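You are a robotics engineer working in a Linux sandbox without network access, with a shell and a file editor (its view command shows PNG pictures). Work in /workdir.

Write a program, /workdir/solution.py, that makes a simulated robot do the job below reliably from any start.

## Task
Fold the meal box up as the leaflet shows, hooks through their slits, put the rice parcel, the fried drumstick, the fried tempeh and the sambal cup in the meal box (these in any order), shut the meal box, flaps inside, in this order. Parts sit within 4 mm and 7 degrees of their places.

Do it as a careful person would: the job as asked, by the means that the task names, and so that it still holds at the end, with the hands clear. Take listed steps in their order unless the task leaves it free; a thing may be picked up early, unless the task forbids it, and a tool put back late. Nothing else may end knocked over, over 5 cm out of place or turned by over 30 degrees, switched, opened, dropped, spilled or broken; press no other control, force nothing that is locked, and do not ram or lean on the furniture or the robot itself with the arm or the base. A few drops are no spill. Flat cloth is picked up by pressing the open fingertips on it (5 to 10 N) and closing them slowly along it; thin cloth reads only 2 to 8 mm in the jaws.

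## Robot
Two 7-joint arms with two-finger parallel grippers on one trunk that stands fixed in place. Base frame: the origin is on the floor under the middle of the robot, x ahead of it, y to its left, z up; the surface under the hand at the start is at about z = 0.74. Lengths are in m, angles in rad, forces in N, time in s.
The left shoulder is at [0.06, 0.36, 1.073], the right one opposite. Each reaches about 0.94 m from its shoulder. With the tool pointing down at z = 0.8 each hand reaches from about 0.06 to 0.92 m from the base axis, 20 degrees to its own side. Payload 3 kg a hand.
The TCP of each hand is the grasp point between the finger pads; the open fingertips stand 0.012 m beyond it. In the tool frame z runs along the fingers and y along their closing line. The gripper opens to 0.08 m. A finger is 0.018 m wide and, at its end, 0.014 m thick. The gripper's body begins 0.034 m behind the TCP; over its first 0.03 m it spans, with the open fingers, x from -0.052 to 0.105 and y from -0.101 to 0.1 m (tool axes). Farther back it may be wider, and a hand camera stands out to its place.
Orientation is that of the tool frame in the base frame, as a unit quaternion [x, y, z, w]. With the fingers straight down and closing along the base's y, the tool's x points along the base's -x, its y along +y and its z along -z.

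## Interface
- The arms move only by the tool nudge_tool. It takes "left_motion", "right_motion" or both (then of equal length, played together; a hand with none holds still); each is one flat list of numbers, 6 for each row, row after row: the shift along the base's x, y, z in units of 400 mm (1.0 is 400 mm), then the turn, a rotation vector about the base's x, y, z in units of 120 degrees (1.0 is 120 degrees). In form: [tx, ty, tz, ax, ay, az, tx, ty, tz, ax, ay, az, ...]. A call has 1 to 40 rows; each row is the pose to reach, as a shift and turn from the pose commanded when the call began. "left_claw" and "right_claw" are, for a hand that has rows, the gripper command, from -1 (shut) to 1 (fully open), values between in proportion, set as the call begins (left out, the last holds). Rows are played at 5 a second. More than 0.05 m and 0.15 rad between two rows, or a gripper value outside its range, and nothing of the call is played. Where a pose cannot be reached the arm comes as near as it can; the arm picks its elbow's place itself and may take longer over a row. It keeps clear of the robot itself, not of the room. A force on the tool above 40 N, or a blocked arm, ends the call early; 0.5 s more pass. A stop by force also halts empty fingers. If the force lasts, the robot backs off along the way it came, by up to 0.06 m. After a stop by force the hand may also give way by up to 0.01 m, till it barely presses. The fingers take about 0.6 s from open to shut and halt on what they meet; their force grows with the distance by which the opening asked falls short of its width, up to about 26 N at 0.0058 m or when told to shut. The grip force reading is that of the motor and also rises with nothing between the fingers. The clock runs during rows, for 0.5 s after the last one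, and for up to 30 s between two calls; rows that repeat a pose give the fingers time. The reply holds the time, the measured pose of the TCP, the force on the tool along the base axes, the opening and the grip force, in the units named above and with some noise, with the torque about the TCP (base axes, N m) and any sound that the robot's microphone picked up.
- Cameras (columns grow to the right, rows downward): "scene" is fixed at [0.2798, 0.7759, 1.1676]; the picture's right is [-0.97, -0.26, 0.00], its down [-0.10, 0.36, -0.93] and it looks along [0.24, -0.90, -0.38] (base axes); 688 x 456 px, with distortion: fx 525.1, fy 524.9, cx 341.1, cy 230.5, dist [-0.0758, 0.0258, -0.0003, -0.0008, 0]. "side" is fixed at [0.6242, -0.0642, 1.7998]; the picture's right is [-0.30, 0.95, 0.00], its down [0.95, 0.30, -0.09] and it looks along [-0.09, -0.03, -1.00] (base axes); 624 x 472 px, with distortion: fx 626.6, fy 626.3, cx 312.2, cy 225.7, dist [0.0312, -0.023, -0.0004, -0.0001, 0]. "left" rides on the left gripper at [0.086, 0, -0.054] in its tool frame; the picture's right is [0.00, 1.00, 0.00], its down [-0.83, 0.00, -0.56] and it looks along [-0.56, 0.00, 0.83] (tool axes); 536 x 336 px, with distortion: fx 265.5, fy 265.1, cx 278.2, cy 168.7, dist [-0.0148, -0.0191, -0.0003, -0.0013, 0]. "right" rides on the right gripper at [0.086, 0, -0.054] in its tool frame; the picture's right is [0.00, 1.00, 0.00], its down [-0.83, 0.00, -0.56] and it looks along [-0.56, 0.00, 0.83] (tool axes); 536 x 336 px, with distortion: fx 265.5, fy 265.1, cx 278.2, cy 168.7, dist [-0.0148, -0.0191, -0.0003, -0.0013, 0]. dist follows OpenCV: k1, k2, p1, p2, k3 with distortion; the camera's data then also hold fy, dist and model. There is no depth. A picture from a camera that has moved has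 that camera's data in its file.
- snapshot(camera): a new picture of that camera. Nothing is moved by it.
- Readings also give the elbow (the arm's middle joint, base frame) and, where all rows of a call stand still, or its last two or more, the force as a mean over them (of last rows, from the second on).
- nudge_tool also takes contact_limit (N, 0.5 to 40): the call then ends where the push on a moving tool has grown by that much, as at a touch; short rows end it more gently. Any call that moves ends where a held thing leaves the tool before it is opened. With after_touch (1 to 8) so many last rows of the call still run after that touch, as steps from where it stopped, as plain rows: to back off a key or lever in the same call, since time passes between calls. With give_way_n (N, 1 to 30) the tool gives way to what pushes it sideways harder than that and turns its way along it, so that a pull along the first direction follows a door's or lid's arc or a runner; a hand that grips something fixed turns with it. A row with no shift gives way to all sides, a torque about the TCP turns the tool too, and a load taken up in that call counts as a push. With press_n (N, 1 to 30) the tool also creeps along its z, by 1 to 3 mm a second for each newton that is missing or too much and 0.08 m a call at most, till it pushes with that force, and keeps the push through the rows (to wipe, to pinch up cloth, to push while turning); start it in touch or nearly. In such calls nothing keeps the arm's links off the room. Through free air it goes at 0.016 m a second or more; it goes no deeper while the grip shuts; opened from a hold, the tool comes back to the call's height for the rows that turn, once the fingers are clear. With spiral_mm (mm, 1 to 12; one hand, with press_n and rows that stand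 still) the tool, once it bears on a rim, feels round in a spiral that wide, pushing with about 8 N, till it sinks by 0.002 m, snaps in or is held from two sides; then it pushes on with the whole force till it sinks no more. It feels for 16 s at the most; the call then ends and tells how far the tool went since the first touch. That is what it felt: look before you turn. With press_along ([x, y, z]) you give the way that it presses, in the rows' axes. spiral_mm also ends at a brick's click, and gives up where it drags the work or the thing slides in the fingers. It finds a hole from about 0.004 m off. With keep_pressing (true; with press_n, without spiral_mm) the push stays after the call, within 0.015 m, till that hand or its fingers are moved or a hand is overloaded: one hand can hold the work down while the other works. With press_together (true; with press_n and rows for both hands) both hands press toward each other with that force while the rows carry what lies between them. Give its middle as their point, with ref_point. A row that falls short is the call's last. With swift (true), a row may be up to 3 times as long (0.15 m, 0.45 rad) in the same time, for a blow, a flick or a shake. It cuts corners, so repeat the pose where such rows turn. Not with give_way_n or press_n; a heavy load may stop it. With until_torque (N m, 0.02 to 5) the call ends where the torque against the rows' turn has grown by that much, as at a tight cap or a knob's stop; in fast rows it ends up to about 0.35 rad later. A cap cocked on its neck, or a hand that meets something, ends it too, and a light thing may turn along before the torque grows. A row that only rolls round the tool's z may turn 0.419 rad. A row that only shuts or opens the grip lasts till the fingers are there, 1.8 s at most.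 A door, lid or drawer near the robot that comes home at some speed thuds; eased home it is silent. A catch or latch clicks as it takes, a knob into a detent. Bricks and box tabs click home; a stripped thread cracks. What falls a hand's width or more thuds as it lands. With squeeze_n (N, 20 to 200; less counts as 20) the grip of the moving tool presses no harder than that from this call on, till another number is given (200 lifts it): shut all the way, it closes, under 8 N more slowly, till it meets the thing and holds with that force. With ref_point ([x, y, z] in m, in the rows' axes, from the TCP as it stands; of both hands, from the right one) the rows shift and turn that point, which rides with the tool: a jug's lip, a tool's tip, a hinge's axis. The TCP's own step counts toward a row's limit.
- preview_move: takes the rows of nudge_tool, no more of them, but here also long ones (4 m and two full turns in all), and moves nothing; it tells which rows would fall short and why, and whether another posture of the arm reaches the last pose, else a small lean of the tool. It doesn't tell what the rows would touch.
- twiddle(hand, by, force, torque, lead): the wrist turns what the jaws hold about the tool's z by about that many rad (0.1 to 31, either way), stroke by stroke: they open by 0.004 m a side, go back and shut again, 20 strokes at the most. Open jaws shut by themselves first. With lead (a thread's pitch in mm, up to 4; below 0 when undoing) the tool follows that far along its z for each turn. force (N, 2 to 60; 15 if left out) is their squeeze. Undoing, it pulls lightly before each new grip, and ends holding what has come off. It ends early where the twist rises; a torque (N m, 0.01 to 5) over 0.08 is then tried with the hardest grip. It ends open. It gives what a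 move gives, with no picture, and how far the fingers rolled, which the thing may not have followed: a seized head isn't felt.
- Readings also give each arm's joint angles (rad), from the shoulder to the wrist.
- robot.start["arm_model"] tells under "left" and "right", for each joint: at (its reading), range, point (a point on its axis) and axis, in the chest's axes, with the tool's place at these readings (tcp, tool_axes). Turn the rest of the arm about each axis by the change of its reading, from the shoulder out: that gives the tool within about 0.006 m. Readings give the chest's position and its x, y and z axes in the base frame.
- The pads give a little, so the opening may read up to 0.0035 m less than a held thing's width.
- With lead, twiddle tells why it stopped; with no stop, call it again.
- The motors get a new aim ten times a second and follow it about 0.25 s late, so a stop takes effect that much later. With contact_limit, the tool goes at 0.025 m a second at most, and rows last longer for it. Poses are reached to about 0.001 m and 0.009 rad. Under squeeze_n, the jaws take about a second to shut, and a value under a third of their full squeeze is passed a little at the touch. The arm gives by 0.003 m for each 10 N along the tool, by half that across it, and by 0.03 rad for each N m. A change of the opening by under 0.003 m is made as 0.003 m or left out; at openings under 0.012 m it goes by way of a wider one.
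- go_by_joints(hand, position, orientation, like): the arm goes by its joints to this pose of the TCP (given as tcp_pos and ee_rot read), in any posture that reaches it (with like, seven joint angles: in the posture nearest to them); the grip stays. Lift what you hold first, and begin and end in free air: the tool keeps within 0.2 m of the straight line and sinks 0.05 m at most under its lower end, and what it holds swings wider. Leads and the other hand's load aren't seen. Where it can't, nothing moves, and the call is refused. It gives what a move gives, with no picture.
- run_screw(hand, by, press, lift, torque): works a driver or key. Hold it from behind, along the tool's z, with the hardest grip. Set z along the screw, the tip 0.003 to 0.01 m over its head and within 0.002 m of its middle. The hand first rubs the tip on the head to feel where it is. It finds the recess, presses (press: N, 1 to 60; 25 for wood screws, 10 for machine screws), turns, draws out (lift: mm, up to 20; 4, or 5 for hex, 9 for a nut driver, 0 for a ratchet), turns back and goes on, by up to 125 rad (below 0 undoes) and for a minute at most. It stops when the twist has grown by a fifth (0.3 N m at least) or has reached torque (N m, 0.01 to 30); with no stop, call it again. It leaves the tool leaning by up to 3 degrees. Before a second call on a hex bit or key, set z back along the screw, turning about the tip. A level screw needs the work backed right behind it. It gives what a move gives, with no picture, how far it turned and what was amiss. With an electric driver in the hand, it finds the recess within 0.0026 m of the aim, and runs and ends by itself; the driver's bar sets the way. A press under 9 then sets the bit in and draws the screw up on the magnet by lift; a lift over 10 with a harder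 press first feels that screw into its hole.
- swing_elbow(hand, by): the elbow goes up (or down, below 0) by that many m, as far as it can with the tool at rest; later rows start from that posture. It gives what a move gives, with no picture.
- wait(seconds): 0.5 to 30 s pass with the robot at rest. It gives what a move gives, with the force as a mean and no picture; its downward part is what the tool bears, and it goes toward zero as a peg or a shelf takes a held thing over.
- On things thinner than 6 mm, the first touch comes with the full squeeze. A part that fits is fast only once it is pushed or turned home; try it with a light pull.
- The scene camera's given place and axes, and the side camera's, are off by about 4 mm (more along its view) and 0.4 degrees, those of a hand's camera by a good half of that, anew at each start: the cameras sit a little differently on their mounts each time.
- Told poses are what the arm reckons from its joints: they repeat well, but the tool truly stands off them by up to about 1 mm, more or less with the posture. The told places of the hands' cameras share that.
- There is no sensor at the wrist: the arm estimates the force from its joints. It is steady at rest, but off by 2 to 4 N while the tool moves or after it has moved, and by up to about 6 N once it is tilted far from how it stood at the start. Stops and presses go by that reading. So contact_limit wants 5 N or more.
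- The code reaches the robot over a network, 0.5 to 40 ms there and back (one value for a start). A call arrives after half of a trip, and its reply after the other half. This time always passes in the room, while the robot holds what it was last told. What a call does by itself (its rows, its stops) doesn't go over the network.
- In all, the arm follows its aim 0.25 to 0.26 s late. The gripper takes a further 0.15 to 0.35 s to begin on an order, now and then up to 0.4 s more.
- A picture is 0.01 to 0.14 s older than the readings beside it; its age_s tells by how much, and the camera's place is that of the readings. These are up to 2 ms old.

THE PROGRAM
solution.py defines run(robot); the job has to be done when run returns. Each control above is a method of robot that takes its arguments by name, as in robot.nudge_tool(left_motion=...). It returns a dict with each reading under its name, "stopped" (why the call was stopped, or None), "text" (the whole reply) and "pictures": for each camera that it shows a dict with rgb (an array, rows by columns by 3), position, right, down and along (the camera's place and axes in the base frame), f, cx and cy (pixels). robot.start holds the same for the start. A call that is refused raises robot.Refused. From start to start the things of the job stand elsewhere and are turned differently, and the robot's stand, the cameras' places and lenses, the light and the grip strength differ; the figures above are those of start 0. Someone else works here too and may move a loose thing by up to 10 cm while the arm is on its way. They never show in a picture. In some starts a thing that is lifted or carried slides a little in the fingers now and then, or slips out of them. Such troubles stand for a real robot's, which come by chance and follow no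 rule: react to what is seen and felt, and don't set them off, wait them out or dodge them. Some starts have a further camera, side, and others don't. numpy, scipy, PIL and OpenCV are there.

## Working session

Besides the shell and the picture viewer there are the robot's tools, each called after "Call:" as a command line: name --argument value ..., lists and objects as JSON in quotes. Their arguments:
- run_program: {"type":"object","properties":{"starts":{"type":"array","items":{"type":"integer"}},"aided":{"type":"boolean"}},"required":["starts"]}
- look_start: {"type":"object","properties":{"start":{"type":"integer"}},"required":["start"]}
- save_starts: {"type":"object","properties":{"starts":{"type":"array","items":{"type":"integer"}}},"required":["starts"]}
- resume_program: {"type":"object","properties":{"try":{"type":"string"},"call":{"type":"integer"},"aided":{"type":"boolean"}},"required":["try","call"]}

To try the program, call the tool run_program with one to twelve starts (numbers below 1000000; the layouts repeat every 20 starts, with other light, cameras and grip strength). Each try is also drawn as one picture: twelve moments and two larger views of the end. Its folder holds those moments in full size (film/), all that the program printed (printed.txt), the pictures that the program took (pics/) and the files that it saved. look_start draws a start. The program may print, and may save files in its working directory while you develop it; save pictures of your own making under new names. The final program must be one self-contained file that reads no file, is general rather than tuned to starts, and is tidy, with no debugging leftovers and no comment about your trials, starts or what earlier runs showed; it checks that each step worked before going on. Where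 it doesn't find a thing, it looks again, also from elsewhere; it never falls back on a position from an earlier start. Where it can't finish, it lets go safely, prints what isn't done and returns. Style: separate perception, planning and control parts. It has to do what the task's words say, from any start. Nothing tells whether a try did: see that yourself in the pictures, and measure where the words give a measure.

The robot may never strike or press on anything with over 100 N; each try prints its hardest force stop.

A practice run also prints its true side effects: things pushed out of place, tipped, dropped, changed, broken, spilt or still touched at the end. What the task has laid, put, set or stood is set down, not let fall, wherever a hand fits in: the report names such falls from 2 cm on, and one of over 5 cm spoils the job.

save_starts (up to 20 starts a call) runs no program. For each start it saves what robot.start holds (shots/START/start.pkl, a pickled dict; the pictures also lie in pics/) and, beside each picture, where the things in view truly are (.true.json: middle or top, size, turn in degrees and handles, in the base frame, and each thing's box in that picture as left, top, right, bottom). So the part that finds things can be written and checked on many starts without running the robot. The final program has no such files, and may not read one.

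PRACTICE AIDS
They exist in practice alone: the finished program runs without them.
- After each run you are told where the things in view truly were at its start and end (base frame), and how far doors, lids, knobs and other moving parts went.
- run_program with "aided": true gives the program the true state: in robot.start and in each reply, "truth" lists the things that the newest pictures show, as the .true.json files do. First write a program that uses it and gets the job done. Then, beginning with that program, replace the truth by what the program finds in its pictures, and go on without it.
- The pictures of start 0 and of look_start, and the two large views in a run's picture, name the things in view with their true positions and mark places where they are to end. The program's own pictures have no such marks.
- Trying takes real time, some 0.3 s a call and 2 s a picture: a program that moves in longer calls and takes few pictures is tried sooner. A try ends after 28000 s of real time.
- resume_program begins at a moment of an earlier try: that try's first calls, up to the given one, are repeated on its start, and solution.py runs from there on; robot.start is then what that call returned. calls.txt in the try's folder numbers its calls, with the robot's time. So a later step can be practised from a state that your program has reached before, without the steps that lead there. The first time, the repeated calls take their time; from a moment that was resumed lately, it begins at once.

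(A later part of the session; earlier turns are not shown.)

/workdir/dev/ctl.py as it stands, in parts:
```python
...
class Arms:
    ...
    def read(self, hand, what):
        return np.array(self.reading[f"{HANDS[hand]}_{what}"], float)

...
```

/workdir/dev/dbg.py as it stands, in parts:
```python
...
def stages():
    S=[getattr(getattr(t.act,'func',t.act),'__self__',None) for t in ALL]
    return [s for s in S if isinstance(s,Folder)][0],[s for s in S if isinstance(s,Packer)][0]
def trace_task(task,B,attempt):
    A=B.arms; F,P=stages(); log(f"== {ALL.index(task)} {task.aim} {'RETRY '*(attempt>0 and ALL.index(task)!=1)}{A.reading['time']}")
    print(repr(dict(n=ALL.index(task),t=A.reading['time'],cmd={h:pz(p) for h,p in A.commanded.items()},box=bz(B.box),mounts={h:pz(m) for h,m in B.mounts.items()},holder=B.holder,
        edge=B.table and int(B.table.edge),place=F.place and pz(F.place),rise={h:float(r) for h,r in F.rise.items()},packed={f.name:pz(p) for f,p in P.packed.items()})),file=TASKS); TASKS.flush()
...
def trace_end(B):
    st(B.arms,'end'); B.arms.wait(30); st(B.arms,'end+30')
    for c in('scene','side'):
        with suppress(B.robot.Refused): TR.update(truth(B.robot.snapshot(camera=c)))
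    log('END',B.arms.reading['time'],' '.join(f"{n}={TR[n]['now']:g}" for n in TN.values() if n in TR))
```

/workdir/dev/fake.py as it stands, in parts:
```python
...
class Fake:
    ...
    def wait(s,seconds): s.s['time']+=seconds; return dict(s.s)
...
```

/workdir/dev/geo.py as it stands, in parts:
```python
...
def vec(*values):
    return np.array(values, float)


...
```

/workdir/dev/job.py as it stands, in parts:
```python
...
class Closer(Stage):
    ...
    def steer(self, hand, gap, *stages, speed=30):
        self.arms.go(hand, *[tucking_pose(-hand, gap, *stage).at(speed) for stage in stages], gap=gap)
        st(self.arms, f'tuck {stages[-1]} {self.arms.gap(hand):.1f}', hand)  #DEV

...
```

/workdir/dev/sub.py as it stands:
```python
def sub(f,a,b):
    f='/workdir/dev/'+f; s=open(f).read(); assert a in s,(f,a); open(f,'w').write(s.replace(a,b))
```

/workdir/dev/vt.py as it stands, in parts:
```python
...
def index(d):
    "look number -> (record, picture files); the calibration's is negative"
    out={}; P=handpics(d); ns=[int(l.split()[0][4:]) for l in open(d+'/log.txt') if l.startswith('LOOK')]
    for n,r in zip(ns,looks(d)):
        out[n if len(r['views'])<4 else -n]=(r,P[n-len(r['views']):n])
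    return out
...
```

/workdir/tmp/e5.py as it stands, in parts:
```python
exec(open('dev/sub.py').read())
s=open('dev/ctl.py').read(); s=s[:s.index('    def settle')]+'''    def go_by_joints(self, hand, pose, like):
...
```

Call:
resume_program --try "053_start2" --call 508 --aided true

```text
start 2: the program ran to its end; ended at 931 s after 35 calls; force stops 0; side effects: none; picture: runs/056_start2/film.png
truly, at the start (base frame, m): meal box middle [0.573, -0.093, 0.741], turned -97.0 degrees; rice parcel middle [0.581, -0.472, 0.76], turned 44.0 degrees; meal box inside top [0.573, -0.093, 0.741], turned -97.0 degrees; fried drumstick middle [0.711, 0.249, 0.759], turned 64.0 degrees; fried tempeh middle [0.797, 0.216, 0.753], turned 50.0 degrees; sambal cup middle [0.652, -0.536, 0.757], turned 48.0 degrees; meal box back right hook middle [0.632, -0.237, 0.741], turned to 0.0 degrees (shut 90.0, open 0.0); meal box right wall middle [0.558, -0.21, 0.741], turned to 0.0 degrees (shut 90.0, open 0.0); meal box back right corner tab middle [0.644, -0.212, 0.741], turned to 0.0 degrees (shut 90.0, open 0.0); pink tray middle [0.611, -0.499, 0.746], turned 48.0 degrees; meal box front right hook middle [0.481, -0.218, 0.741], turned to 0.0 degrees (shut 90.0, open 0.0); meal box left wall middle [0.588, 0.023, 0.741], turned to 0.0 degrees (shut 90.0, open 0.0); meal box front left hook middle [0.515, 0.051, 0.741], turned to 0.0 degrees (shut 90.0, open 0.0); meal box back left hook middle [0.666, 0.031, 0.741], turned to 0.0 degrees (shut 90.0, open 0.0); meal box front left corner tab middle [0.503, 0.026, 0.741], turned to 0.0 degrees (shut 90.0, open 0.0); meal box front right corner tab middle [0.475, -0.19, 0.741], turned to 0.0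 degrees (shut 90.0, open 0.0)
truly, at the end (base frame, m): meal box middle [0.552, 0.0, 0.741], turned -88.0 degrees; fried drumstick middle [0.555, 0.051, 0.756], turned 77.0 degrees; meal box right lid wing middle [0.557, -0.086, 0.79], turned to 86.4 degrees (shut 90.0, open 0.0); meal box left lid wing middle [0.55, 0.086, 0.79], turned to 88.1 degrees (shut 90.0, open 0.0); meal box right wall middle [0.555, -0.088, 0.77], turned to 89.6 degrees (shut 90.0, open 0.0); meal box left wall middle [0.549, 0.088, 0.77], turned to 90.5 degrees (shut 90.0, open 0.0); meal box back right corner tab middle [0.595, -0.089, 0.768], turned to 89.9 degrees (shut 90.0, open 0.0); meal box front left corner tab middle [0.509, 0.089, 0.768], turned to 90.0 degrees (shut 90.0, open 0.0); meal box back left corner tab middle [0.589, 0.092, 0.768], turned to 90.4 degrees (shut 90.0, open 0.0); meal box front right corner tab middle [0.515, -0.091, 0.768], turned to 89.8 degrees (shut 90.0, open 0.0); meal box lid middle [0.553, 0.0, 0.8], turned to 89.3 degrees (shut 90.0, open 0.0); meal box tuck flap middle [0.496, -0.002, 0.787], turned to 88.1 degrees (shut 90.0, open 0.0); meal box back wall middle [0.61, 0.002, 0.769], turned to 89.3 degrees (shut 90.0, open 0.0); meal box front wall middle [0.493, -0.002, 0.769], turned to 89.2 degrees (shut 90.0, open 0.0); yellow tray middle [0.74, 0.248, 0.746], turned 56.0 degrees; pink tray middle [0.611, -0.499, 0.746], turned 48.0 degrees
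truly, parts that move: meal box back right hook turns from 90 (shut) to 0 (open) degrees: 0 at the start, 0 to 0 on the way, 0 at the end; meal box right wall turns from 90 (shut) to 0 (open) degrees: 0 at the start, 0 to 89.6 on the way, 89.6 at the end; meal box back right corner tab turns from 90 (shut) to 0 (open) degrees: 0 at the start, 0 to 89.9 on the way, 89.9 at the end; meal box front right hook turns from 90 (shut) to 0 (open) degrees: 0 at the start, 0 to 0 on the way, 0 at the end; meal box left wall turns from 90 (shut) to 0 (open) degrees: 0 at the start, 0 to 90.6 on the way, 90.5 at the end; meal box front left hook turns from 90 (shut) to 0 (open) degrees: 0 at the start, 0 to 0 on the way, 0 at the end; meal box back left hook turns from 90 (shut) to 0 (open) degrees: 0 at the start, 0 to 0 on the way, 0 at the end; meal box front left corner tab turns from 90 (shut) to 0 (open) degrees: 0 at the start, 0 to 90 on the way, 90 at the end
The meal box is folded, filled and shut.
```

```bash
cd /workdir && dev/L | cut -c1-170 | head -24
```

```text
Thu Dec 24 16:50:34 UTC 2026
== /workdir/runs/056_start2
LOOK2 861.7 lr [553.1  -0.6] -87.2 a0.64 err[ 0.5 -1. ] -0.1 LID=82/79 TF=45/46 RWG=89/86 BRT=86/90 FRT=87/90 LWG=89/89 BLT=85/90 FLT=84/90
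== 22 shut the lid with its flaps inside 861.7
LOOK4 867.8 lr [553.3  -0.6] -87.2 a0.65 err[ 0.6 -0.7] -0.1 RWG=89/86 BRT=85/90 FRT=87/90 LWG=89/89 BLT=85/90 FLT=85/90
lifted 873.6 l[-0.8 -0.1  0.1] F[ 2.  1. -0.] | [-2.  2.  1.] -1 t0 BLT=90.4 BRT=89.9 BW=89.9 FLT=90 FRT=89.9 FW=89.2 LID=65.1 LW=90.6 LWG=88.7 RW=89.6 RWG=86.2 TF=50.1
on lid 875.3 l[ 0.1  0.1 -0.2] F[ 0.  1. -0.] | [-2.  2.  1.] -1 t0 
tuck (68, -92, 87) 56.0 876.4 l[ 0.8 -0.3  0.1] F[-1. -0. -1.] | [-2.  2.  1.] -1 t0 LID=67.9
tuck (70, np.float64(-45.466043524133525), 65) 56.2 884.5 l[ 0.  -0.   0.7] F[ 0. -3.  2.] | [-1.  2.  1.] -2 t0 LID=69.9 TF=110.8
tuck (78, -52, 61.5) 56.8 885.4 l[0.2 0.1 0.4] F[1. 1. 1.] | [-1. -0.  1.] -1 t0 LID=76.9 TF=106.7
tuck (82, -54.5, 61) 56.8 886.2 l[0.3 0.5 0.9] F[-0.  1.  1.] | [-1. -0.  1.] -1 t0 LID=80.2 TF=101.3
tuck (82, -68, 61) 69.9 887.6 l[0.2 0.1 0.1] F[ 1.  1. -2.] | [-1. -1.  1.] -1 t0 LID=82.2 TF=92.3
tuck (90.3, -68, 60) 69.7 891.1 l[-0.1 -0.3  0.8] F[-0. -2.  0.] | [-1. -1.  1.] -1 t0 LID=89.2 TF=88.2
LOOK6 899.4 lr [551.2  -0.2] -87.5 a0.69 err[ 0.2 -0.8] 0.2 LID=91/89 TF=90/88 RWG=89/86 BRT=85/90 FRT=86/90 LWG=90/88 BLT=87/90 FLT=86/90
end 899.4 | [-0.  1.  1.] -0 t0 
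end+30 930.8 | [-0.  1.  1.] -0 t0 
END 930.8 LID=89.3 TF=88.1 RW=89.6 RWG=86.4 BW=89.3 BRT=89.9 FRT=89.8 LW=90.5 LWG=88.1 FW=89.2 BLT=90.4 FLT=90
```

```bash
cd /workdir
python3 - <<'E'
exec(open('dev/sub.py').read())
sub('job.py','(90.3, -68, 60)','(90.8, -68, 60)')
sub('job.py',"f'tuck {stages[-1]} ","f'tuck {vec(*stages[-1])} ")
sub('dbg.py',"attempt>0 and ALL.index(task)!=1)","attempt>{1:9,13:3}.get(ALL.index(task),0))")
sub('dbg.py',"B.arms.wait(30)","B.arms.wait(5)")
sub('S',"print('  ',task,l[:130])","print('  ',task,l[:110])")
sub('S',"|^goal","")
E
python3 dev/mk.py && python3 dev/fake.py 10 | tail -2
```

```text
The meal box is folded, filled and shut.
calls 240 pics 93 time 564.8
```

Call:
run_program --starts '[120,121,123,124,127,128,129,130,131,133,135,139]' --aided true

```text
start 120: the program ran to its end; ended at 905 s after 552 calls; force stops 0; side effects: none; picture: runs/057_start120/film.png
truly, at the start (base frame, m): meal box middle [0.578, -0.066, 0.741], turned 86.0 degrees; rice parcel middle [0.56, -0.395, 0.76], turned 132.0 degrees; meal box inside top [0.578, -0.066, 0.741], turned 86.0 degrees; fried drumstick middle [0.51, 0.307, 0.759], turned 94.0 degrees; fried tempeh middle [0.601, 0.321, 0.753], turned 80.0 degrees; sambal cup middle [0.626, -0.327, 0.757], turned 136.0 degrees; yellow tray middle [0.536, 0.32, 0.746], turned 86.0 degrees; meal box left wall middle [0.57, -0.183, 0.741], turned to 0.0 degrees (shut 90.0, open 0.0); meal box back right hook middle [0.511, 0.074, 0.741], turned to 0.0 degrees (shut 90.0, open 0.0); meal box front left hook middle [0.645, -0.206, 0.741], turned to 0.0 degrees (shut 90.0, open 0.0); meal box back left hook middle [0.493, -0.196, 0.741], turned to 0.0 degrees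 (shut 90.0, open 0.0); pink tray middle [0.588, -0.366, 0.746], turned 136.0 degrees; meal box front left corner tab middle [0.656, -0.181, 0.741], turned to 0.0 degrees (shut 90.0, open 0.0); meal box right wall middle [0.586, 0.051, 0.741], turned to 0.0 degrees (shut 90.0, open 0.0); meal box back left corner tab middle [0.486, -0.169, 0.741], turned to 0.0 degrees (shut 90.0, open 0.0); meal box front right hook middle [0.663, 0.063, 0.741], turned to 0.0 degrees (shut 90.0, open 0.0)
truly, at the end (base frame, m): meal box middle [0.487, 0.006, 0.741], turned -85.0 degrees; rice parcel middle [0.512, -0.042, 0.757], turned 87.0 degrees; fried drumstick middle [0.49, 0.059, 0.756], turned 83.0 degrees; meal box left lid wing middle [0.483, 0.092, 0.813], turned to 86.1 degrees (shut 90.0, open 0.0); meal box right lid wing middle [0.499, -0.08, 0.813], turned to 88.2 degrees (shut 90.0, open 0.0); meal box tuck flap middle [0.433, 0.001, 0.855], turned to -16.4 degrees (shut 90.0, open 0.0); meal box left wall middle [0.479, 0.094, 0.77], turned to 89.5 degrees (shut 90.0, open 0.0); meal box right wall middle [0.495, -0.082, 0.77], turned to 90.3 degrees (shut 90.0, open 0.0); meal box lid middle [0.495, 0.007, 0.822], turned to 67.0 degrees (shut 90.0, open 0.0); meal box back left corner tab middle [0.519, 0.099, 0.768], turned to 89.5 degrees (shut 90.0, open 0.0); meal box front right corner tab middle [0.456, -0.088, 0.768], turned to 89.4 degrees (shut 90.0, open 0.0); meal box front left corner tab middle [0.44, 0.092, 0.768], turned to 89.3 degrees (shut 90.0, open 0.0); meal box back right corner tab middle [0.535, -0.08, 0.768], turned to 90.0 degrees (shut 90.0, open 0.0); meal box back wall middle [0.546, 0.011, 0.769], turned to 88.5 degrees (shut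 90.0, open 0.0); meal box front wall middle [0.429, 0.001, 0.769], turned to 89.6 degrees (shut 90.0, open 0.0); yellow tray middle [0.536, 0.32, 0.746], turned 86.0 degrees
truly, parts that move: meal box left wall turns from 90 (shut) to 0 (open) degrees: 0 at the start, 0 to 168.8 on the way, 89.5 at the end; meal box back right hook turns from 90 (shut) to 0 (open) degrees: 0 at the start, -0.2 to 172 on the way, 84.2 at the end; meal box front left hook turns from 90 (shut) to 0 (open) degrees: 0 at the start, 0 to 172 on the way, 88 at the end; meal box back left hook turns from 90 (shut) to 0 (open) degrees: 0 at the start, -0.2 to 172 on the way, 87.5 at the end; meal box front left corner tab turns from 90 (shut) to 0 (open) degrees: 0 at the start, -0.2 to 90.7 on the way, 89.3 at the end; meal box right wall turns from 90 (shut) to 0 (open) degrees: 0 at the start, 0 to 167.7 on the way, 90.3 at the end; meal box back left corner tab turns from 90 (shut) to 0 (open) degrees: 0 at the start, -0.2 to 125 on the way, 89.5 at the end; meal box front right hook turns from 90 (shut) to 0 (open) degrees: 0 at the start, -0.1 to 172 on the way, 87.5 at the end
Not done: shut the lid with its flaps inside

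start 121: the program ran to its end; ended at 695 s after 415 calls; force stops 2, the hardest at 44 N; side effects: none; picture: runs/057_start121/film.png
truly, at the start (base frame, m): meal box middle [0.61, -0.162, 0.741], turned 81.0 degrees; rice parcel middle [0.618, -0.412, 0.76], turned -103.0 degrees; meal box inside top [0.61, -0.162, 0.741], turned 81.0 degrees; fried drumstick middle [0.562, 0.283, 0.759], turned -87.0 degrees; fried tempeh middle [0.471, 0.272, 0.753], turned -101.0 degrees; sambal cup middle [0.525, -0.398, 0.757], turned -99.0 degrees; pink tray middle [0.579, -0.406, 0.746], turned -99.0 degrees; meal box left wall middle [0.591, -0.278, 0.741], turned to 0.0 degrees (shut 90.0, open 0.0); meal box back left hook middle [0.513, -0.283, 0.741], turned to 0.0 degrees (shut 90.0, open 0.0); meal box front left hook middle [0.663, -0.308, 0.741], turned to 0.0 degrees (shut 90.0, open 0.0); meal box back left corner tab middle [0.508, -0.256, 0.741], turned to 0.0 degrees (shut 90.0, open 0.0); meal box front left corner tab middle [0.677, -0.284, 0.741], turned to 0.0 degrees (shut 90.0, open 0.0); meal box left lid wing middle [0.424, -0.229, 0.741], turned to 0.0 degrees (shut 90.0, open 0.0); meal box back wall middle [0.524, -0.148, 0.741], turned to -0.0 degrees (shut 90.0, open 0.0); meal box front wall middle [0.696, -0.176, 0.741], turned to -0.0 degrees (shut 90.0, open 0.0); yellow tray middle [0.536, 0.271, 0.746], turned -95.0 degrees
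truly, at the end (base frame, m): meal box middle [0.437, -0.011, 0.763], turned 89.0 degrees; rice parcel middle [0.618, -0.412, 0.76], turned -103.0 degrees; meal box inside top [0.436, -0.011, 0.764], turned 89.0 degrees; fried drumstick middle [0.562, 0.283, 0.759], turned -87.0 degrees; fried tempeh middle [0.471, 0.272, 0.753], turned -101.0 degrees; sambal cup middle [0.525, -0.398, 0.757], turned -99.0 degrees; pink tray middle [0.579, -0.406, 0.746], turned -99.0 degrees; yellow tray middle [0.536, 0.271, 0.746], turned -95.0 degrees
truly, parts that move: meal box left wall turns from 90 (shut) to 0 (open) degrees: 0 at the start, 0 to 168.6 on the way, 91.4 at the end; meal box back left hook turns from 90 (shut) to 0 (open) degrees: 0 at the start, -0.1 to 172 on the way, 87.7 at the end; meal box front left hook turns from 90 (shut) to 0 (open) degrees: 0 at the start, -0.2 to 172 on the way, 88.7 at the end; meal box back left corner tab turns from 90 (shut) to 0 (open) degrees: 0 at the start, -0.2 to 124.1 on the way, 60.7 at the end; meal box front left corner tab turns from 90 (shut) to 0 (open) degrees: 0 at the start, -0.2 to 90.7 on the way, 90.6 at the end; meal box left lid wing turns from 90 (shut) to 0 (open) degrees: 0 at the start, -0.3 to 74.5 on the way, 34.6 at the end; meal box back wall turns from 90 (shut) to 0 (open) degrees: -0 at the start, -0 to 60.8 on the way, 22.6 at the end; meal box front wall turns from 90 (shut) to 0 (open) degrees: -0 at the start, -0 to 90.5 on the way, 90.4 at the end
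Setback in trying to fold the back right hook: a move was stopped in row 5 (right hand): the force on the tool passed its limit at 40 N (the readings are from after the stop); the commanded pose is now the measured one
Setback in trying to hook in the four corners: the wall slipped off the fingers
Setback in trying to hook in the four corners: the wall slipped off the fingers
Setback in trying to hook in the four corners: a move was stopped in row 17 (left hand): the force on the tool passed its limit at 44 N (the readings are from after the stop); the commanded pose is now the measured one
Setback in trying to hook in the four corners: the box is nowhere to be seen
Setback in trying to hook in the four corners: the box is nowhere to be seen
Setback in trying to hook in the four corners: the box is nowhere to be seen
Setback in trying to hook in the four corners: the box is nowhere to be seen
Setback in trying to hook in the four corners: the box is nowhere to be seen
Setback in trying to hook in the four corners: the box is nowhere to be seen
Not done: hook in the four corners; turn the box round; put the rice parcel in the box; put the fried tempeh in the box; put the fried drumstick in the box; put the sambal cup in the box; hook in any corner that has come loose; crease the tuck flap; bend the lid forward; shut the lid with its flaps inside

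start 123: the program ran to its end; ended at 896 s after 556 calls; force stops 0; side effects: none; picture: runs/057_start123/film.png
truly, at the start (base frame, m): meal box middle [0.523, 0.017, 0.741], turned 129.0 degrees; rice parcel middle [0.605, -0.369, 0.76], turned 109.0 degrees; meal box inside top [0.523, 0.017, 0.741], turned 129.0 degrees; fried drumstick middle [0.521, 0.34, 0.759], turned 165.0 degrees; fried tempeh middle [0.538, 0.431, 0.753], turned 151.0 degrees; sambal cup middle [0.692, -0.333, 0.757], turned 113.0 degrees; yellow tray middle [0.517, 0.369, 0.746], turned 157.0 degrees; meal box front right hook middle [0.497, 0.17, 0.741], turned to 0.0 degrees (shut 90.0, open 0.0); meal box front right corner tab middle [0.521, 0.156, 0.741], turned to 0.0 degrees (shut 90.0, open 0.0); meal box back left hook middle [0.548, -0.136, 0.741], turned to 0.0 degrees (shut 90.0, open 0.0); meal box left wall middle [0.596, -0.074, 0.741], turned to 0.0 degrees (shut 90.0, open 0.0); meal box back left corner tab middle [0.525, -0.121, 0.741], turned to 0.0 degrees (shut 90.0, open 0.0); meal box right wall middle [0.449, 0.109, 0.741], turned to 0.0 degrees (shut 90.0, open 0.0); meal box front left hook middle [0.667, -0.04, 0.741], turned to 0.0 degrees (shut 90.0, open 0.0); pink tray middle [0.642, -0.354, 0.746], turned 113.0 degrees; meal box front left corner tab middle [0.657, -0.014, 0.741], turned to 0.0 degrees (shut 90.0, open 0.0)
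truly, at the end (base frame, m): meal box middle [0.457, 0.04, 0.741], turned -80.0 degrees; rice parcel middle [0.482, -0.008, 0.757], turned 100.0 degrees; fried drumstick middle [0.444, 0.078, 0.756], turned 91.0 degrees; fried tempeh middle [0.485, 0.043, 0.75], turned -170.0 degrees; sambal cup middle [0.427, 0.017, 0.754], turned 103.0 degrees; meal box left lid wing middle [0.447, 0.126, 0.817], turned to 89.1 degrees (shut 90.0, open 0.0); meal box right lid wing middle [0.477, -0.044, 0.817], turned to 88.3 degrees (shut 90.0, open 0.0); meal box tuck flap middle [0.408, 0.031, 0.863], turned to -17.8 degrees (shut 90.0, open 0.0); meal box lid middle [0.466, 0.042, 0.826], turned to 62.6 degrees (shut 90.0, open 0.0); meal box left wall middle [0.442, 0.127, 0.77], turned to 90.7 degrees (shut 90.0, open 0.0); meal box right wall middle [0.472, -0.047, 0.77], turned to 90.4 degrees (shut 90.0, open 0.0); meal box back left corner tab middle [0.481, 0.136, 0.768], turned to 90.0 degrees (shut 90.0, open 0.0); meal box front left corner tab middle [0.402, 0.122, 0.768], turned to 89.6 degrees (shut 90.0, open 0.0); meal box front right corner tab middle [0.434, -0.056, 0.768], turned to 89.5 degrees (shut 90.0, open 0.0); meal box back right corner tab middle [0.512, -0.042, 0.768], turned to 89.9 degrees (shut 90.0, open 0.0); meal box back left hook middle [0.46, 0.127, 0.76], turned to 87.8 degrees (shut 90.0, open 0.0)
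truly, parts that move: meal box front right hook turns from 90 (shut) to 0 (open) degrees: 0 at the start, -0.1 to 172 on the way, 87.8 at the end; meal box front right corner tab turns from 90 (shut) to 0 (open) degrees: 0 at the start, -0.2 to 90.7 on the way, 89.5 at the end; meal box back left hook turns from 90 (shut) to 0 (open) degrees: 0 at the start, -0.1 to 172 on the way, 87.8 at the end; meal box left wall turns from 90 (shut) to 0 (open) degrees: 0 at the start, 0 to 168 on the way, 90.7 at the end; meal box back left corner tab turns from 90 (shut) to 0 (open) degrees: 0 at the start, -0.2 to 123 on the way, 90 at the end; meal box right wall turns from 90 (shut) to 0 (open) degrees: 0 at the start, 0 to 167.9 on the way, 90.4 at the end; meal box front left hook turns from 90 (shut) to 0 (open) degrees: 0 at the start, -0.1 to 172 on the way, 87.7 at the end; meal box front left corner tab turns from 90 (shut) to 0 (open) degrees: 0 at the start, -0.2 to 90.7 on the way, 89.6 at the end
Not done: shut the lid with its flaps inside

start 124: the program ran to its end; ended at 276 s after 147 calls; force stops 0; side effects: none; picture: runs/057_start124/film.png
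truly, at the start (base frame, m): meal box middle [0.52, 0.014, 0.741], turned -58.0 degrees; rice parcel middle [0.53, -0.273, 0.76], turned -97.0 degrees; meal box inside top [0.52, 0.014, 0.741], turned -58.0 degrees; fried drumstick middle [0.525, 0.301, 0.759], turned -111.0 degrees; fried tempeh middle [0.437, 0.327, 0.753], turned -125.0 degrees; sambal cup middle [0.435, -0.268, 0.757], turned -93.0 degrees; yellow tray middle [0.496, 0.3, 0.746], turned -119.0 degrees; meal box back left hook middle [0.512, 0.169, 0.741], turned to 0.0 degrees (shut 90.0, open 0.0); meal box back left corner tab middle [0.534, 0.152, 0.741], turned to 0.0 degrees (shut 90.0, open 0.0); meal box left lid wing middle [0.615, 0.187, 0.741], turned to 0.0 degrees (shut 90.0, open 0.0); meal box left wall middle [0.457, 0.113, 0.741], turned to 0.0 degrees (shut 90.0, open 0.0); pink tray middle [0.49, -0.271, 0.746], turned -93.0 degrees; meal box front left hook middle [0.383, 0.087, 0.741], turned to 0.0 degrees (shut 90.0, open 0.0); meal box back wall middle [0.594, 0.061, 0.741], turned to -0.0 degrees (shut 90.0, open 0.0); meal box front left corner tab middle [0.39, 0.06, 0.741], turned to 0.0 degrees (shut 90.0, open 0.0); meal box lid middle [0.666, 0.107, 0.741], turned to -0.0 degrees (shut 90.0, open 0.0)
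truly, at the end (base frame, m): meal box middle [0.477, -0.001, 0.741], turned 89.0 degrees; rice parcel middle [0.53, -0.273, 0.76], turned -97.0 degrees; meal box inside top [0.477, -0.001, 0.741], turned 89.0 degrees; fried drumstick middle [0.525, 0.301, 0.759], turned -111.0 degrees; fried tempeh middle [0.437, 0.327, 0.753], turned -125.0 degrees; sambal cup middle [0.435, -0.268, 0.757], turned -93.0 degrees; meal box right wall middle [0.479, 0.087, 0.77], turned to 90.9 degrees (shut 90.0, open 0.0); meal box left wall middle [0.476, -0.088, 0.77], turned to 91.6 degrees (shut 90.0, open 0.0); meal box front left hook middle [0.552, -0.133, 0.746], turned to 88.2 degrees (shut 90.0, open 0.0); pink tray middle [0.49, -0.271, 0.746], turned -93.0 degrees; meal box back left hook middle [0.399, -0.135, 0.741], turned to 0.3 degrees (shut 90.0, open 0.0); meal box front right corner tab middle [0.565, 0.106, 0.741], turned to 0.2 degrees (shut 90.0, open 0.0); meal box back right corner tab middle [0.394, 0.109, 0.741], turned to 0.3 degrees (shut 90.0, open 0.0); meal box front wall middle [0.564, -0.002, 0.741], turned to 0.2 degrees (shut 90.0, open 0.0); meal box back wall middle [0.39, 0.0, 0.741], turned to 0.0 degrees (shut 90.0, open 0.0); meal box front right hook middle [0.556, 0.133, 0.741], turned to -0.0 degrees (shut 90.0, open 0.0)
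truly, parts that move: meal box back left hook turns from 90 (shut) to 0 (open) degrees: 0 at the start, -0.3 to 1 on the way, 0.3 at the end; meal box back left corner tab turns from 90 (shut) to 0 (open) degrees: 0 at the start, 0 to 0.2 on the way, 0 at the end; meal box left lid wing turns from 90 (shut) to 0 (open) degrees: 0 at the start, 0 to 0 on the way, 0 at the end; meal box left wall turns from 90 (shut) to 0 (open) degrees: 0 at the start, 0 to 168.7 on the way, 91.6 at the end; meal box front left hook turns from 90 (shut) to 0 (open) degrees: 0 at the start, 0 to 172 on the way, 88.2 at the end; meal box back wall turns from 90 (shut) to 0 (open) degrees: -0 at the start, -0 to 0.2 on the way, 0 at the end; meal box front left corner tab turns from 90 (shut) to 0 (open) degrees: 0 at the start, -0.2 to 0.1 on the way, 0.1 at the end; meal box lid turns from 90 (shut) to 0 (open) degrees: -0 at the start, -0.1 to 0.2 on the way, -0.1 at the end
Not done: fold the back right hook; crease the right wing; bend the back right tab; fold the front left hook; fold the back left hook; crease the left wing; bend the back left tab; hook in the four corners; turn the box round; put the rice parcel in the box; put the fried tempeh in the box; put the fried drumstick in the box; put the sambal cup in the box; hook in any corner that has come loose; crease the tuck flap; bend the lid forward; shut the lid with its flaps inside

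start 127: the program ran to its end; ended at 804 s after 468 calls; force stops 0; side effects: none; picture: runs/057_start127/film.png
truly, at the start (base frame, m): meal box middle [0.521, 0.113, 0.741], turned -158.0 degrees; rice parcel middle [0.526, -0.342, 0.76], turned 109.0 degrees; meal box inside top [0.521, 0.113, 0.741], turned -158.0 degrees; fried drumstick middle [0.643, 0.393, 0.759], turned 84.0 degrees; fried tempeh middle [0.735, 0.391, 0.753], turned 70.0 degrees; sambal cup middle [0.614, -0.305, 0.757], turned 113.0 degrees; meal box front wall middle [0.488, 0.194, 0.741], turned to -0.0 degrees (shut 90.0, open 0.0); meal box front right corner tab middle [0.388, 0.152, 0.741], turned to 0.0 degrees (shut 90.0, open 0.0); meal box front left corner tab middle [0.59, 0.233, 0.741], turned to 0.0 degrees (shut 90.0, open 0.0); meal box front right hook middle [0.367, 0.134, 0.741], turned to 0.0 degrees (shut 90.0, open 0.0); meal box front left hook middle [0.618, 0.234, 0.741], turned to 0.0 degrees (shut 90.0, open 0.0); pink tray middle [0.563, -0.326, 0.746], turned 113.0 degrees; meal box right wall middle [0.412, 0.07, 0.741], turned to 0.0 degrees (shut 90.0, open 0.0); meal box tuck flap middle [0.611, -0.113, 0.741], turned to 0.0 degrees (shut 90.0, open 0.0); meal box left wall middle [0.629, 0.157, 0.741], turned to 0.0 degrees (shut 90.0, open 0.0); meal box right lid wing middle [0.496, -0.083, 0.741], turned to 0.0 degrees (shut 90.0, open 0.0)
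truly, at the end (base frame, m): meal box middle [0.461, 0.003, 0.741], turned -90.0 degrees; fried drumstick middle [0.467, 0.055, 0.756], turned 81.0 degrees; meal box right lid wing middle [0.464, -0.083, 0.788], turned to 88.3 degrees (shut 90.0, open 0.0); meal box left lid wing middle [0.463, 0.089, 0.788], turned to 88.5 degrees (shut 90.0, open 0.0); meal box right wall middle [0.462, -0.085, 0.77], turned to 90.6 degrees (shut 90.0, open 0.0); meal box left wall middle [0.461, 0.091, 0.77], turned to 90.7 degrees (shut 90.0, open 0.0); meal box front right corner tab middle [0.422, -0.087, 0.768], turned to 90.0 degrees (shut 90.0, open 0.0); meal box back right corner tab middle [0.502, -0.087, 0.768], turned to 90.4 degrees (shut 90.0, open 0.0); meal box back left corner tab middle [0.501, 0.093, 0.768], turned to 90.4 degrees (shut 90.0, open 0.0); meal box front left corner tab middle [0.421, 0.093, 0.768], turned to 90.0 degrees (shut 90.0, open 0.0); meal box lid middle [0.463, 0.003, 0.798], turned to 91.4 degrees (shut 90.0, open 0.0); meal box tuck flap middle [0.405, 0.003, 0.784], turned to 85.1 degrees (shut 90.0, open 0.0); meal box front wall middle [0.402, 0.003, 0.769], turned to 88.5 degrees (shut 90.0, open 0.0); meal box back wall middle [0.52, 0.003, 0.769], turned to 88.9 degrees (shut 90.0, open 0.0); pink tray middle [0.563, -0.326, 0.746], turned 113.0 degrees; yellow tray middle [0.671, 0.402, 0.746], turned 76.0 degrees
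truly, parts that move: meal box front wall turns from 90 (shut) to 0 (open) degrees: -0 at the start, -0 to 89.1 on the way, 88.5 at the end; meal box front right corner tab turns from 90 (shut) to 0 (open) degrees: 0 at the start, -0.2 to 90.7 on the way, 90 at the end; meal box front left corner tab turns from 90 (shut) to 0 (open) degrees: 0 at the start, -0.2 to 90.8 on the way, 90 at the end; meal box front right hook turns from 90 (shut) to 0 (open) degrees: 0 at the start, -0.2 to 172 on the way, 88.1 at the end; meal box front left hook turns from 90 (shut) to 0 (open) degrees: 0 at the start, -0.3 to 172 on the way, 88.7 at the end; meal box right wall turns from 90 (shut) to 0 (open) degrees: 0 at the start, 0 to 168.1 on the way, 90.6 at the end; meal box tuck flap turns from 90 (shut) to 0 (open) degrees: 0 at the start, 0 to 107.2 on the way, 85.1 at the end; meal box left wall turns from 90 (shut) to 0 (open) degrees: 0 at the start, 0 to 168 on the way, 90.7 at the end
The meal box is folded, filled and shut.

start 128: the program ran to its end; ended at 980 s after 601 calls; force stops 1, the hardest at 41 N; side effects: none; picture: runs/057_start128/film.png
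truly, at the start (base frame, m): meal box middle [0.623, 0.013, 0.741], turned -169.0 degrees; rice parcel middle [0.602, -0.334, 0.76], turned 23.0 degrees; meal box inside top [0.623, 0.013, 0.741], turned -169.0 degrees; fried drumstick middle [0.676, 0.365, 0.759], turned 45.0 degrees; fried tempeh middle [0.746, 0.305, 0.753], turned 31.0 degrees; sambal cup middle [0.645, -0.418, 0.757], turned 27.0 degrees; pink tray middle [0.62, -0.369, 0.746], turned 27.0 degrees; meal box right lid wing middle [0.563, -0.176, 0.741], turned to 0.0 degrees (shut 90.0, open 0.0); meal box tuck flap middle [0.671, -0.227, 0.741], turned to 0.0 degrees (shut 90.0, open 0.0); meal box lid middle [0.657, -0.157, 0.741], turned to -0.0 degrees (shut 90.0, open 0.0); meal box front wall middle [0.605, 0.098, 0.741], turned to -0.0 degrees (shut 90.0, open 0.0); meal box front right corner tab middle [0.499, 0.075, 0.741], turned to 0.0 degrees (shut 90.0, open 0.0); meal box back right corner tab middle [0.533, -0.093, 0.741], turned to 0.0 degrees (shut 90.0, open 0.0); meal box front right hook middle [0.475, 0.06, 0.741], turned to 0.0 degrees (shut 90.0, open 0.0); meal box back right hook middle [0.505, -0.089, 0.741], turned to 0.0 degrees (shut 90.0, open 0.0); meal box front left corner tab middle [0.712, 0.118, 0.741], turned to 0.0 degrees (shut 90.0, open 0.0)
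truly, at the end (base frame, m): meal box middle [0.618, -0.011, 0.741], turned -97.0 degrees; rice parcel middle [0.623, -0.057, 0.757], turned 82.0 degrees; fried drumstick middle [0.618, 0.042, 0.756], turned 71.0 degrees; fried tempeh middle [0.634, -0.012, 0.75], turned -8.0 degrees; sambal cup middle [0.589, -0.015, 0.754], turned 1.0 degrees; meal box left lid wing middle [0.644, 0.077, 0.836], turned to 59.5 degrees (shut 90.0, open 0.0); meal box right lid wing middle [0.621, -0.103, 0.836], turned to 61.4 degrees (shut 90.0, open 0.0); meal box tuck flap middle [0.59, -0.007, 0.891], turned to 24.2 degrees (shut 90.0, open 0.0); meal box lid middle [0.639, -0.014, 0.842], turned to 40.3 degrees (shut 90.0, open 0.0); meal box left wall middle [0.629, 0.076, 0.77], turned to 90.7 degrees (shut 90.0, open 0.0); meal box right wall middle [0.607, -0.099, 0.77], turned to 89.6 degrees (shut 90.0, open 0.0); meal box back left corner tab middle [0.669, 0.073, 0.768], turned to 90.4 degrees (shut 90.0, open 0.0); meal box front left corner tab middle [0.591, 0.083, 0.768], turned to 90.0 degrees (shut 90.0, open 0.0); meal box front right corner tab middle [0.568, -0.095, 0.768], turned to 89.8 degrees (shut 90.0, open 0.0); meal box back right corner tab middle [0.646, -0.105, 0.768], turned to 90.0 degrees (shut 90.0, open 0.0); meal box back wall middle [0.676, -0.018, 0.769], turned to 90.1 degrees (shut 90.0, open 0.0)
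truly, parts that move: meal box right lid wing turns from 90 (shut) to 0 (open) degrees: 0 at the start, -0.4 to 110 on the way, 61.4 at the end; meal box tuck flap turns from 90 (shut) to 0 (open) degrees: 0 at the start, -4.6 to 78.8 on the way, 24.2 at the end; meal box lid turns from 90 (shut) to 0 (open) degrees: -0 at the start, -1.8 to 91.6 on the way, 40.3 at the end; meal box front wall turns from 90 (shut) to 0 (open) degrees: -0 at the start, -0 to 90.5 on the way, 90.5 at the end; meal box front right corner tab turns from 90 (shut) to 0 (open) degrees: 0 at the start, -0.2 to 91 on the way, 89.8 at the end; meal box back right corner tab turns from 90 (shut) to 0 (open) degrees: 0 at the start, -0.1 to 121.5 on the way, 90 at the end; meal box front right hook turns from 90 (shut) to 0 (open) degrees: 0 at the start, -0.2 to 172 on the way, 88 at the end; meal box back right hook turns from 90 (shut) to 0 (open) degrees: 0 at the start, -0.2 to 172 on the way, 88.5 at the end
Setback in trying to shut the lid with its flaps inside: a move was stopped in row 12 (left hand): the force on the tool passed its limit at 41 N (the readings are from after the stop); the commanded pose is now the measured one
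Setback in trying to shut the lid with its flaps inside: an arm fell short of its pose
Setback in trying to shut the lid with its flaps inside: an arm fell short of its pose
Setback in trying to shut the lid with its flaps inside: an arm fell short of its pose
Setback in trying to shut the lid with its flaps inside: an arm fell short of its pose
Not done: shut the lid with its flaps inside

start 129: the program ran to its end; ended at 768 s after 464 calls; force stops 0; side effects: none; picture: runs/057_start129/film.png
truly, at the start (base frame, m): meal box middle [0.482, -0.117, 0.741], turned 46.0 degrees; rice parcel middle [0.585, -0.518, 0.76], turned -169.0 degrees; meal box inside top [0.482, -0.117, 0.741], turned 46.0 degrees; fried drumstick middle [0.442, 0.351, 0.759], turned 15.0 degrees; fried tempeh middle [0.473, 0.265, 0.753], turned 1.0 degrees; sambal cup middle [0.56, -0.427, 0.757], turned -165.0 degrees; meal box back right hook middle [0.522, 0.033, 0.741], turned to 0.0 degrees (shut 90.0, open 0.0); meal box back right corner tab middle [0.497, 0.021, 0.741], turned to 0.0 degrees (shut 90.0, open 0.0); meal box right wall middle [0.564, -0.033, 0.741], turned to 0.0 degrees (shut 90.0, open 0.0); meal box front right hook middle [0.631, -0.074, 0.741], turned to 0.0 degrees (shut 90.0, open 0.0); meal box right lid wing middle [0.425, 0.072, 0.741], turned to 0.0 degrees (shut 90.0, open 0.0); meal box front left hook middle [0.442, -0.267, 0.741], turned to 0.0 degrees (shut 90.0, open 0.0); leaflet middle [0.763, -0.118, 0.873], turned -86.0 degrees; meal box front left corner tab middle [0.467, -0.254, 0.741], turned to 0.0 degrees (shut 90.0, open 0.0); meal box front right corner tab middle [0.619, -0.099, 0.741], turned to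 0.0 degrees (shut 90.0, open 0.0); meal box left wall middle [0.4, -0.201, 0.741], turned to 0.0 degrees (shut 90.0, open 0.0)
truly, at the end (base frame, m): meal box middle [0.452, 0.0, 0.741], turned -90.0 degrees; rice parcel middle [0.472, -0.051, 0.757], turned -92.0 degrees; meal box left lid wing middle [0.454, 0.086, 0.788], turned to 88.1 degrees (shut 90.0, open 0.0); meal box right lid wing middle [0.455, -0.086, 0.788], turned to 88.1 degrees (shut 90.0, open 0.0); meal box left wall middle [0.452, 0.088, 0.77], turned to 90.5 degrees (shut 90.0, open 0.0); meal box right wall middle [0.453, -0.088, 0.77], turned to 90.5 degrees (shut 90.0, open 0.0); meal box back left corner tab middle [0.492, 0.091, 0.768], turned to 90.4 degrees (shut 90.0, open 0.0); meal box front left corner tab middle [0.412, 0.09, 0.768], turned to 90.1 degrees (shut 90.0, open 0.0); meal box back right corner tab middle [0.493, -0.09, 0.768], turned to 90.4 degrees (shut 90.0, open 0.0); meal box front right corner tab middle [0.413, -0.09, 0.768], turned to 90.0 degrees (shut 90.0, open 0.0); meal box lid middle [0.455, 0.0, 0.798], turned to 91.2 degrees (shut 90.0, open 0.0); meal box tuck flap middle [0.396, 0.0, 0.785], turned to 85.6 degrees (shut 90.0, open 0.0); meal box back wall middle [0.511, 0.001, 0.769], turned to 88.6 degrees (shut 90.0, open 0.0); meal box front wall middle [0.394, 0.0, 0.769], turned to 89.2 degrees (shut 90.0, open 0.0); yellow tray middle [0.46, 0.329, 0.746], turned 7.0 degrees; leaflet middle [0.763, -0.118, 0.873], turned -86.0 degrees
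truly, parts that move: meal box back right hook turns from 90 (shut) to 0 (open) degrees: 0 at the start, -0.2 to 172 on the way, 88.2 at the end; meal box back right corner tab turns from 90 (shut) to 0 (open) degrees: 0 at the start, -0.2 to 124.5 on the way, 90.4 at the end; meal box right wall turns from 90 (shut) to 0 (open) degrees: 0 at the start, 0 to 168.5 on the way, 90.5 at the end; meal box front right hook turns from 90 (shut) to 0 (open) degrees: 0 at the start, -0.1 to 172 on the way, 87.9 at the end; meal box right lid wing turns from 90 (shut) to 0 (open) degrees: 0 at the start, -0.1 to 107.6 on the way, 88.1 at the end; meal box front left hook turns from 90 (shut) to 0 (open) degrees: 0 at the start, -0.2 to 172 on the way, 87.7 at the end; meal box front left corner tab turns from 90 (shut) to 0 (open) degrees: 0 at the start, -0.2 to 90.7 on the way, 90.1 at the end; meal box front right corner tab turns from 90 (shut) to 0 (open) degrees: 0 at the start, -0.2 to 90.7 on the way, 90 at the end
The meal box is folded, filled and shut.

start 130: the program ran to its end; ended at 796 s after 470 calls; force stops 0; side effects: none; picture: runs/057_start130/film.png
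truly, at the start (base frame, m): meal box middle [0.686, -0.259, 0.741], turned 54.0 degrees; rice parcel middle [0.685, -0.539, 0.76], turned 24.0 degrees; meal box inside top [0.686, -0.259, 0.741], turned 54.0 degrees; fried drumstick middle [0.627, 0.257, 0.759], turned 18.0 degrees; fried tempeh middle [0.663, 0.172, 0.753], turned 4.0 degrees; sambal cup middle [0.73, -0.623, 0.757], turned 28.0 degrees; meal box back left hook middle [0.545, -0.324, 0.741], turned to 0.0 degrees (shut 90.0, open 0.0); meal box back left corner tab middle [0.553, -0.297, 0.741], turned to 0.0 degrees (shut 90.0, open 0.0); yellow tray middle [0.646, 0.235, 0.746], turned 10.0 degrees; meal box left lid wing middle [0.49, -0.235, 0.741], turned to 0.0 degrees (shut 90.0, open 0.0); meal box left wall middle [0.617, -0.354, 0.741], turned to 0.0 degrees (shut 90.0, open 0.0); meal box front left hook middle [0.668, -0.413, 0.741], turned to 0.0 degrees (shut 90.0, open 0.0); meal box right lid wing middle [0.603, -0.08, 0.741], turned to 0.0 degrees (shut 90.0, open 0.0); meal box back wall middle [0.616, -0.208, 0.741], turned to -0.0 degrees (shut 90.0, open 0.0); meal box front left corner tab middle [0.691, -0.398, 0.741], turned to 0.0 degrees (shut 90.0, open 0.0); meal box lid middle [0.546, -0.157, 0.741], turned to -0.0 degrees (shut 90.0, open 0.0)
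truly, at the end (base frame, m): meal box middle [0.557, -0.08, 0.741], turned -89.0 degrees; rice parcel middle [0.577, -0.131, 0.757], turned 94.0 degrees; meal box left lid wing middle [0.557, 0.006, 0.789], turned to 87.4 degrees (shut 90.0, open 0.0); meal box right lid wing middle [0.56, -0.166, 0.789], turned to 88.4 degrees (shut 90.0, open 0.0); meal box left wall middle [0.556, 0.008, 0.77], turned to 90.1 degrees (shut 90.0, open 0.0); meal box right wall middle [0.559, -0.168, 0.77], turned to 90.6 degrees (shut 90.0, open 0.0); meal box front left corner tab middle [0.516, 0.009, 0.768], turned to 90.0 degrees (shut 90.0, open 0.0); meal box back left corner tab middle [0.596, 0.01, 0.768], turned to 90.4 degrees (shut 90.0, open 0.0); meal box back right corner tab middle [0.598, -0.17, 0.768], turned to 90.4 degrees (shut 90.0, open 0.0); meal box front right corner tab middle [0.519, -0.171, 0.768], turned to 90.0 degrees (shut 90.0, open 0.0); meal box back right hook middle [0.576, -0.165, 0.759], turned to 83.6 degrees (shut 90.0, open 0.0); meal box lid middle [0.558, -0.08, 0.799], turned to 88.7 degrees (shut 90.0, open 0.0); meal box tuck flap middle [0.501, -0.081, 0.787], turned to 90.3 degrees (shut 90.0, open 0.0); meal box front wall middle [0.499, -0.081, 0.769], turned to 89.8 degrees (shut 90.0, open 0.0); meal box back wall middle [0.616, -0.079, 0.769], turned to 90.2 degrees (shut 90.0, open 0.0); yellow tray middle [0.646, 0.235, 0.746], turned 10.0 degrees
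truly, parts that move: meal box back left hook turns from 90 (shut) to 0 (open) degrees: 0 at the start, -0.2 to 172 on the way, 87.7 at the end; meal box back left corner tab turns from 90 (shut) to 0 (open) degrees: 0 at the start, -0.2 to 121 on the way, 90.4 at the end; meal box left lid wing turns from 90 (shut) to 0 (open) degrees: 0 at the start, -0.5 to 107.3 on the way, 87.4 at the end; meal box left wall turns from 90 (shut) to 0 (open) degrees: 0 at the start, 0 to 167.3 on the way, 90.1 at the end; meal box front left hook turns from 90 (shut) to 0 (open) degrees: 0 at the start, -0.2 to 172 on the way, 88.7 at the end; meal box right lid wing turns from 90 (shut) to 0 (open) degrees: 0 at the start, -0.3 to 106.3 on the way, 88.4 at the end; meal box back wall turns from 90 (shut) to 0 (open) degrees: -0 at the start, -0 to 90.5 on the way, 90.2 at the end; meal box front left corner tab turns from 90 (shut) to 0 (open) degrees: 0 at the start, -0.2 to 90.7 on the way, 90 at the end
The meal box is folded, filled and shut.

start 131: the program ran to its end; ended at 868 s after 503 calls; force stops 2, the hardest at 40 N; side effects: none; picture: runs/057_start131/film.png
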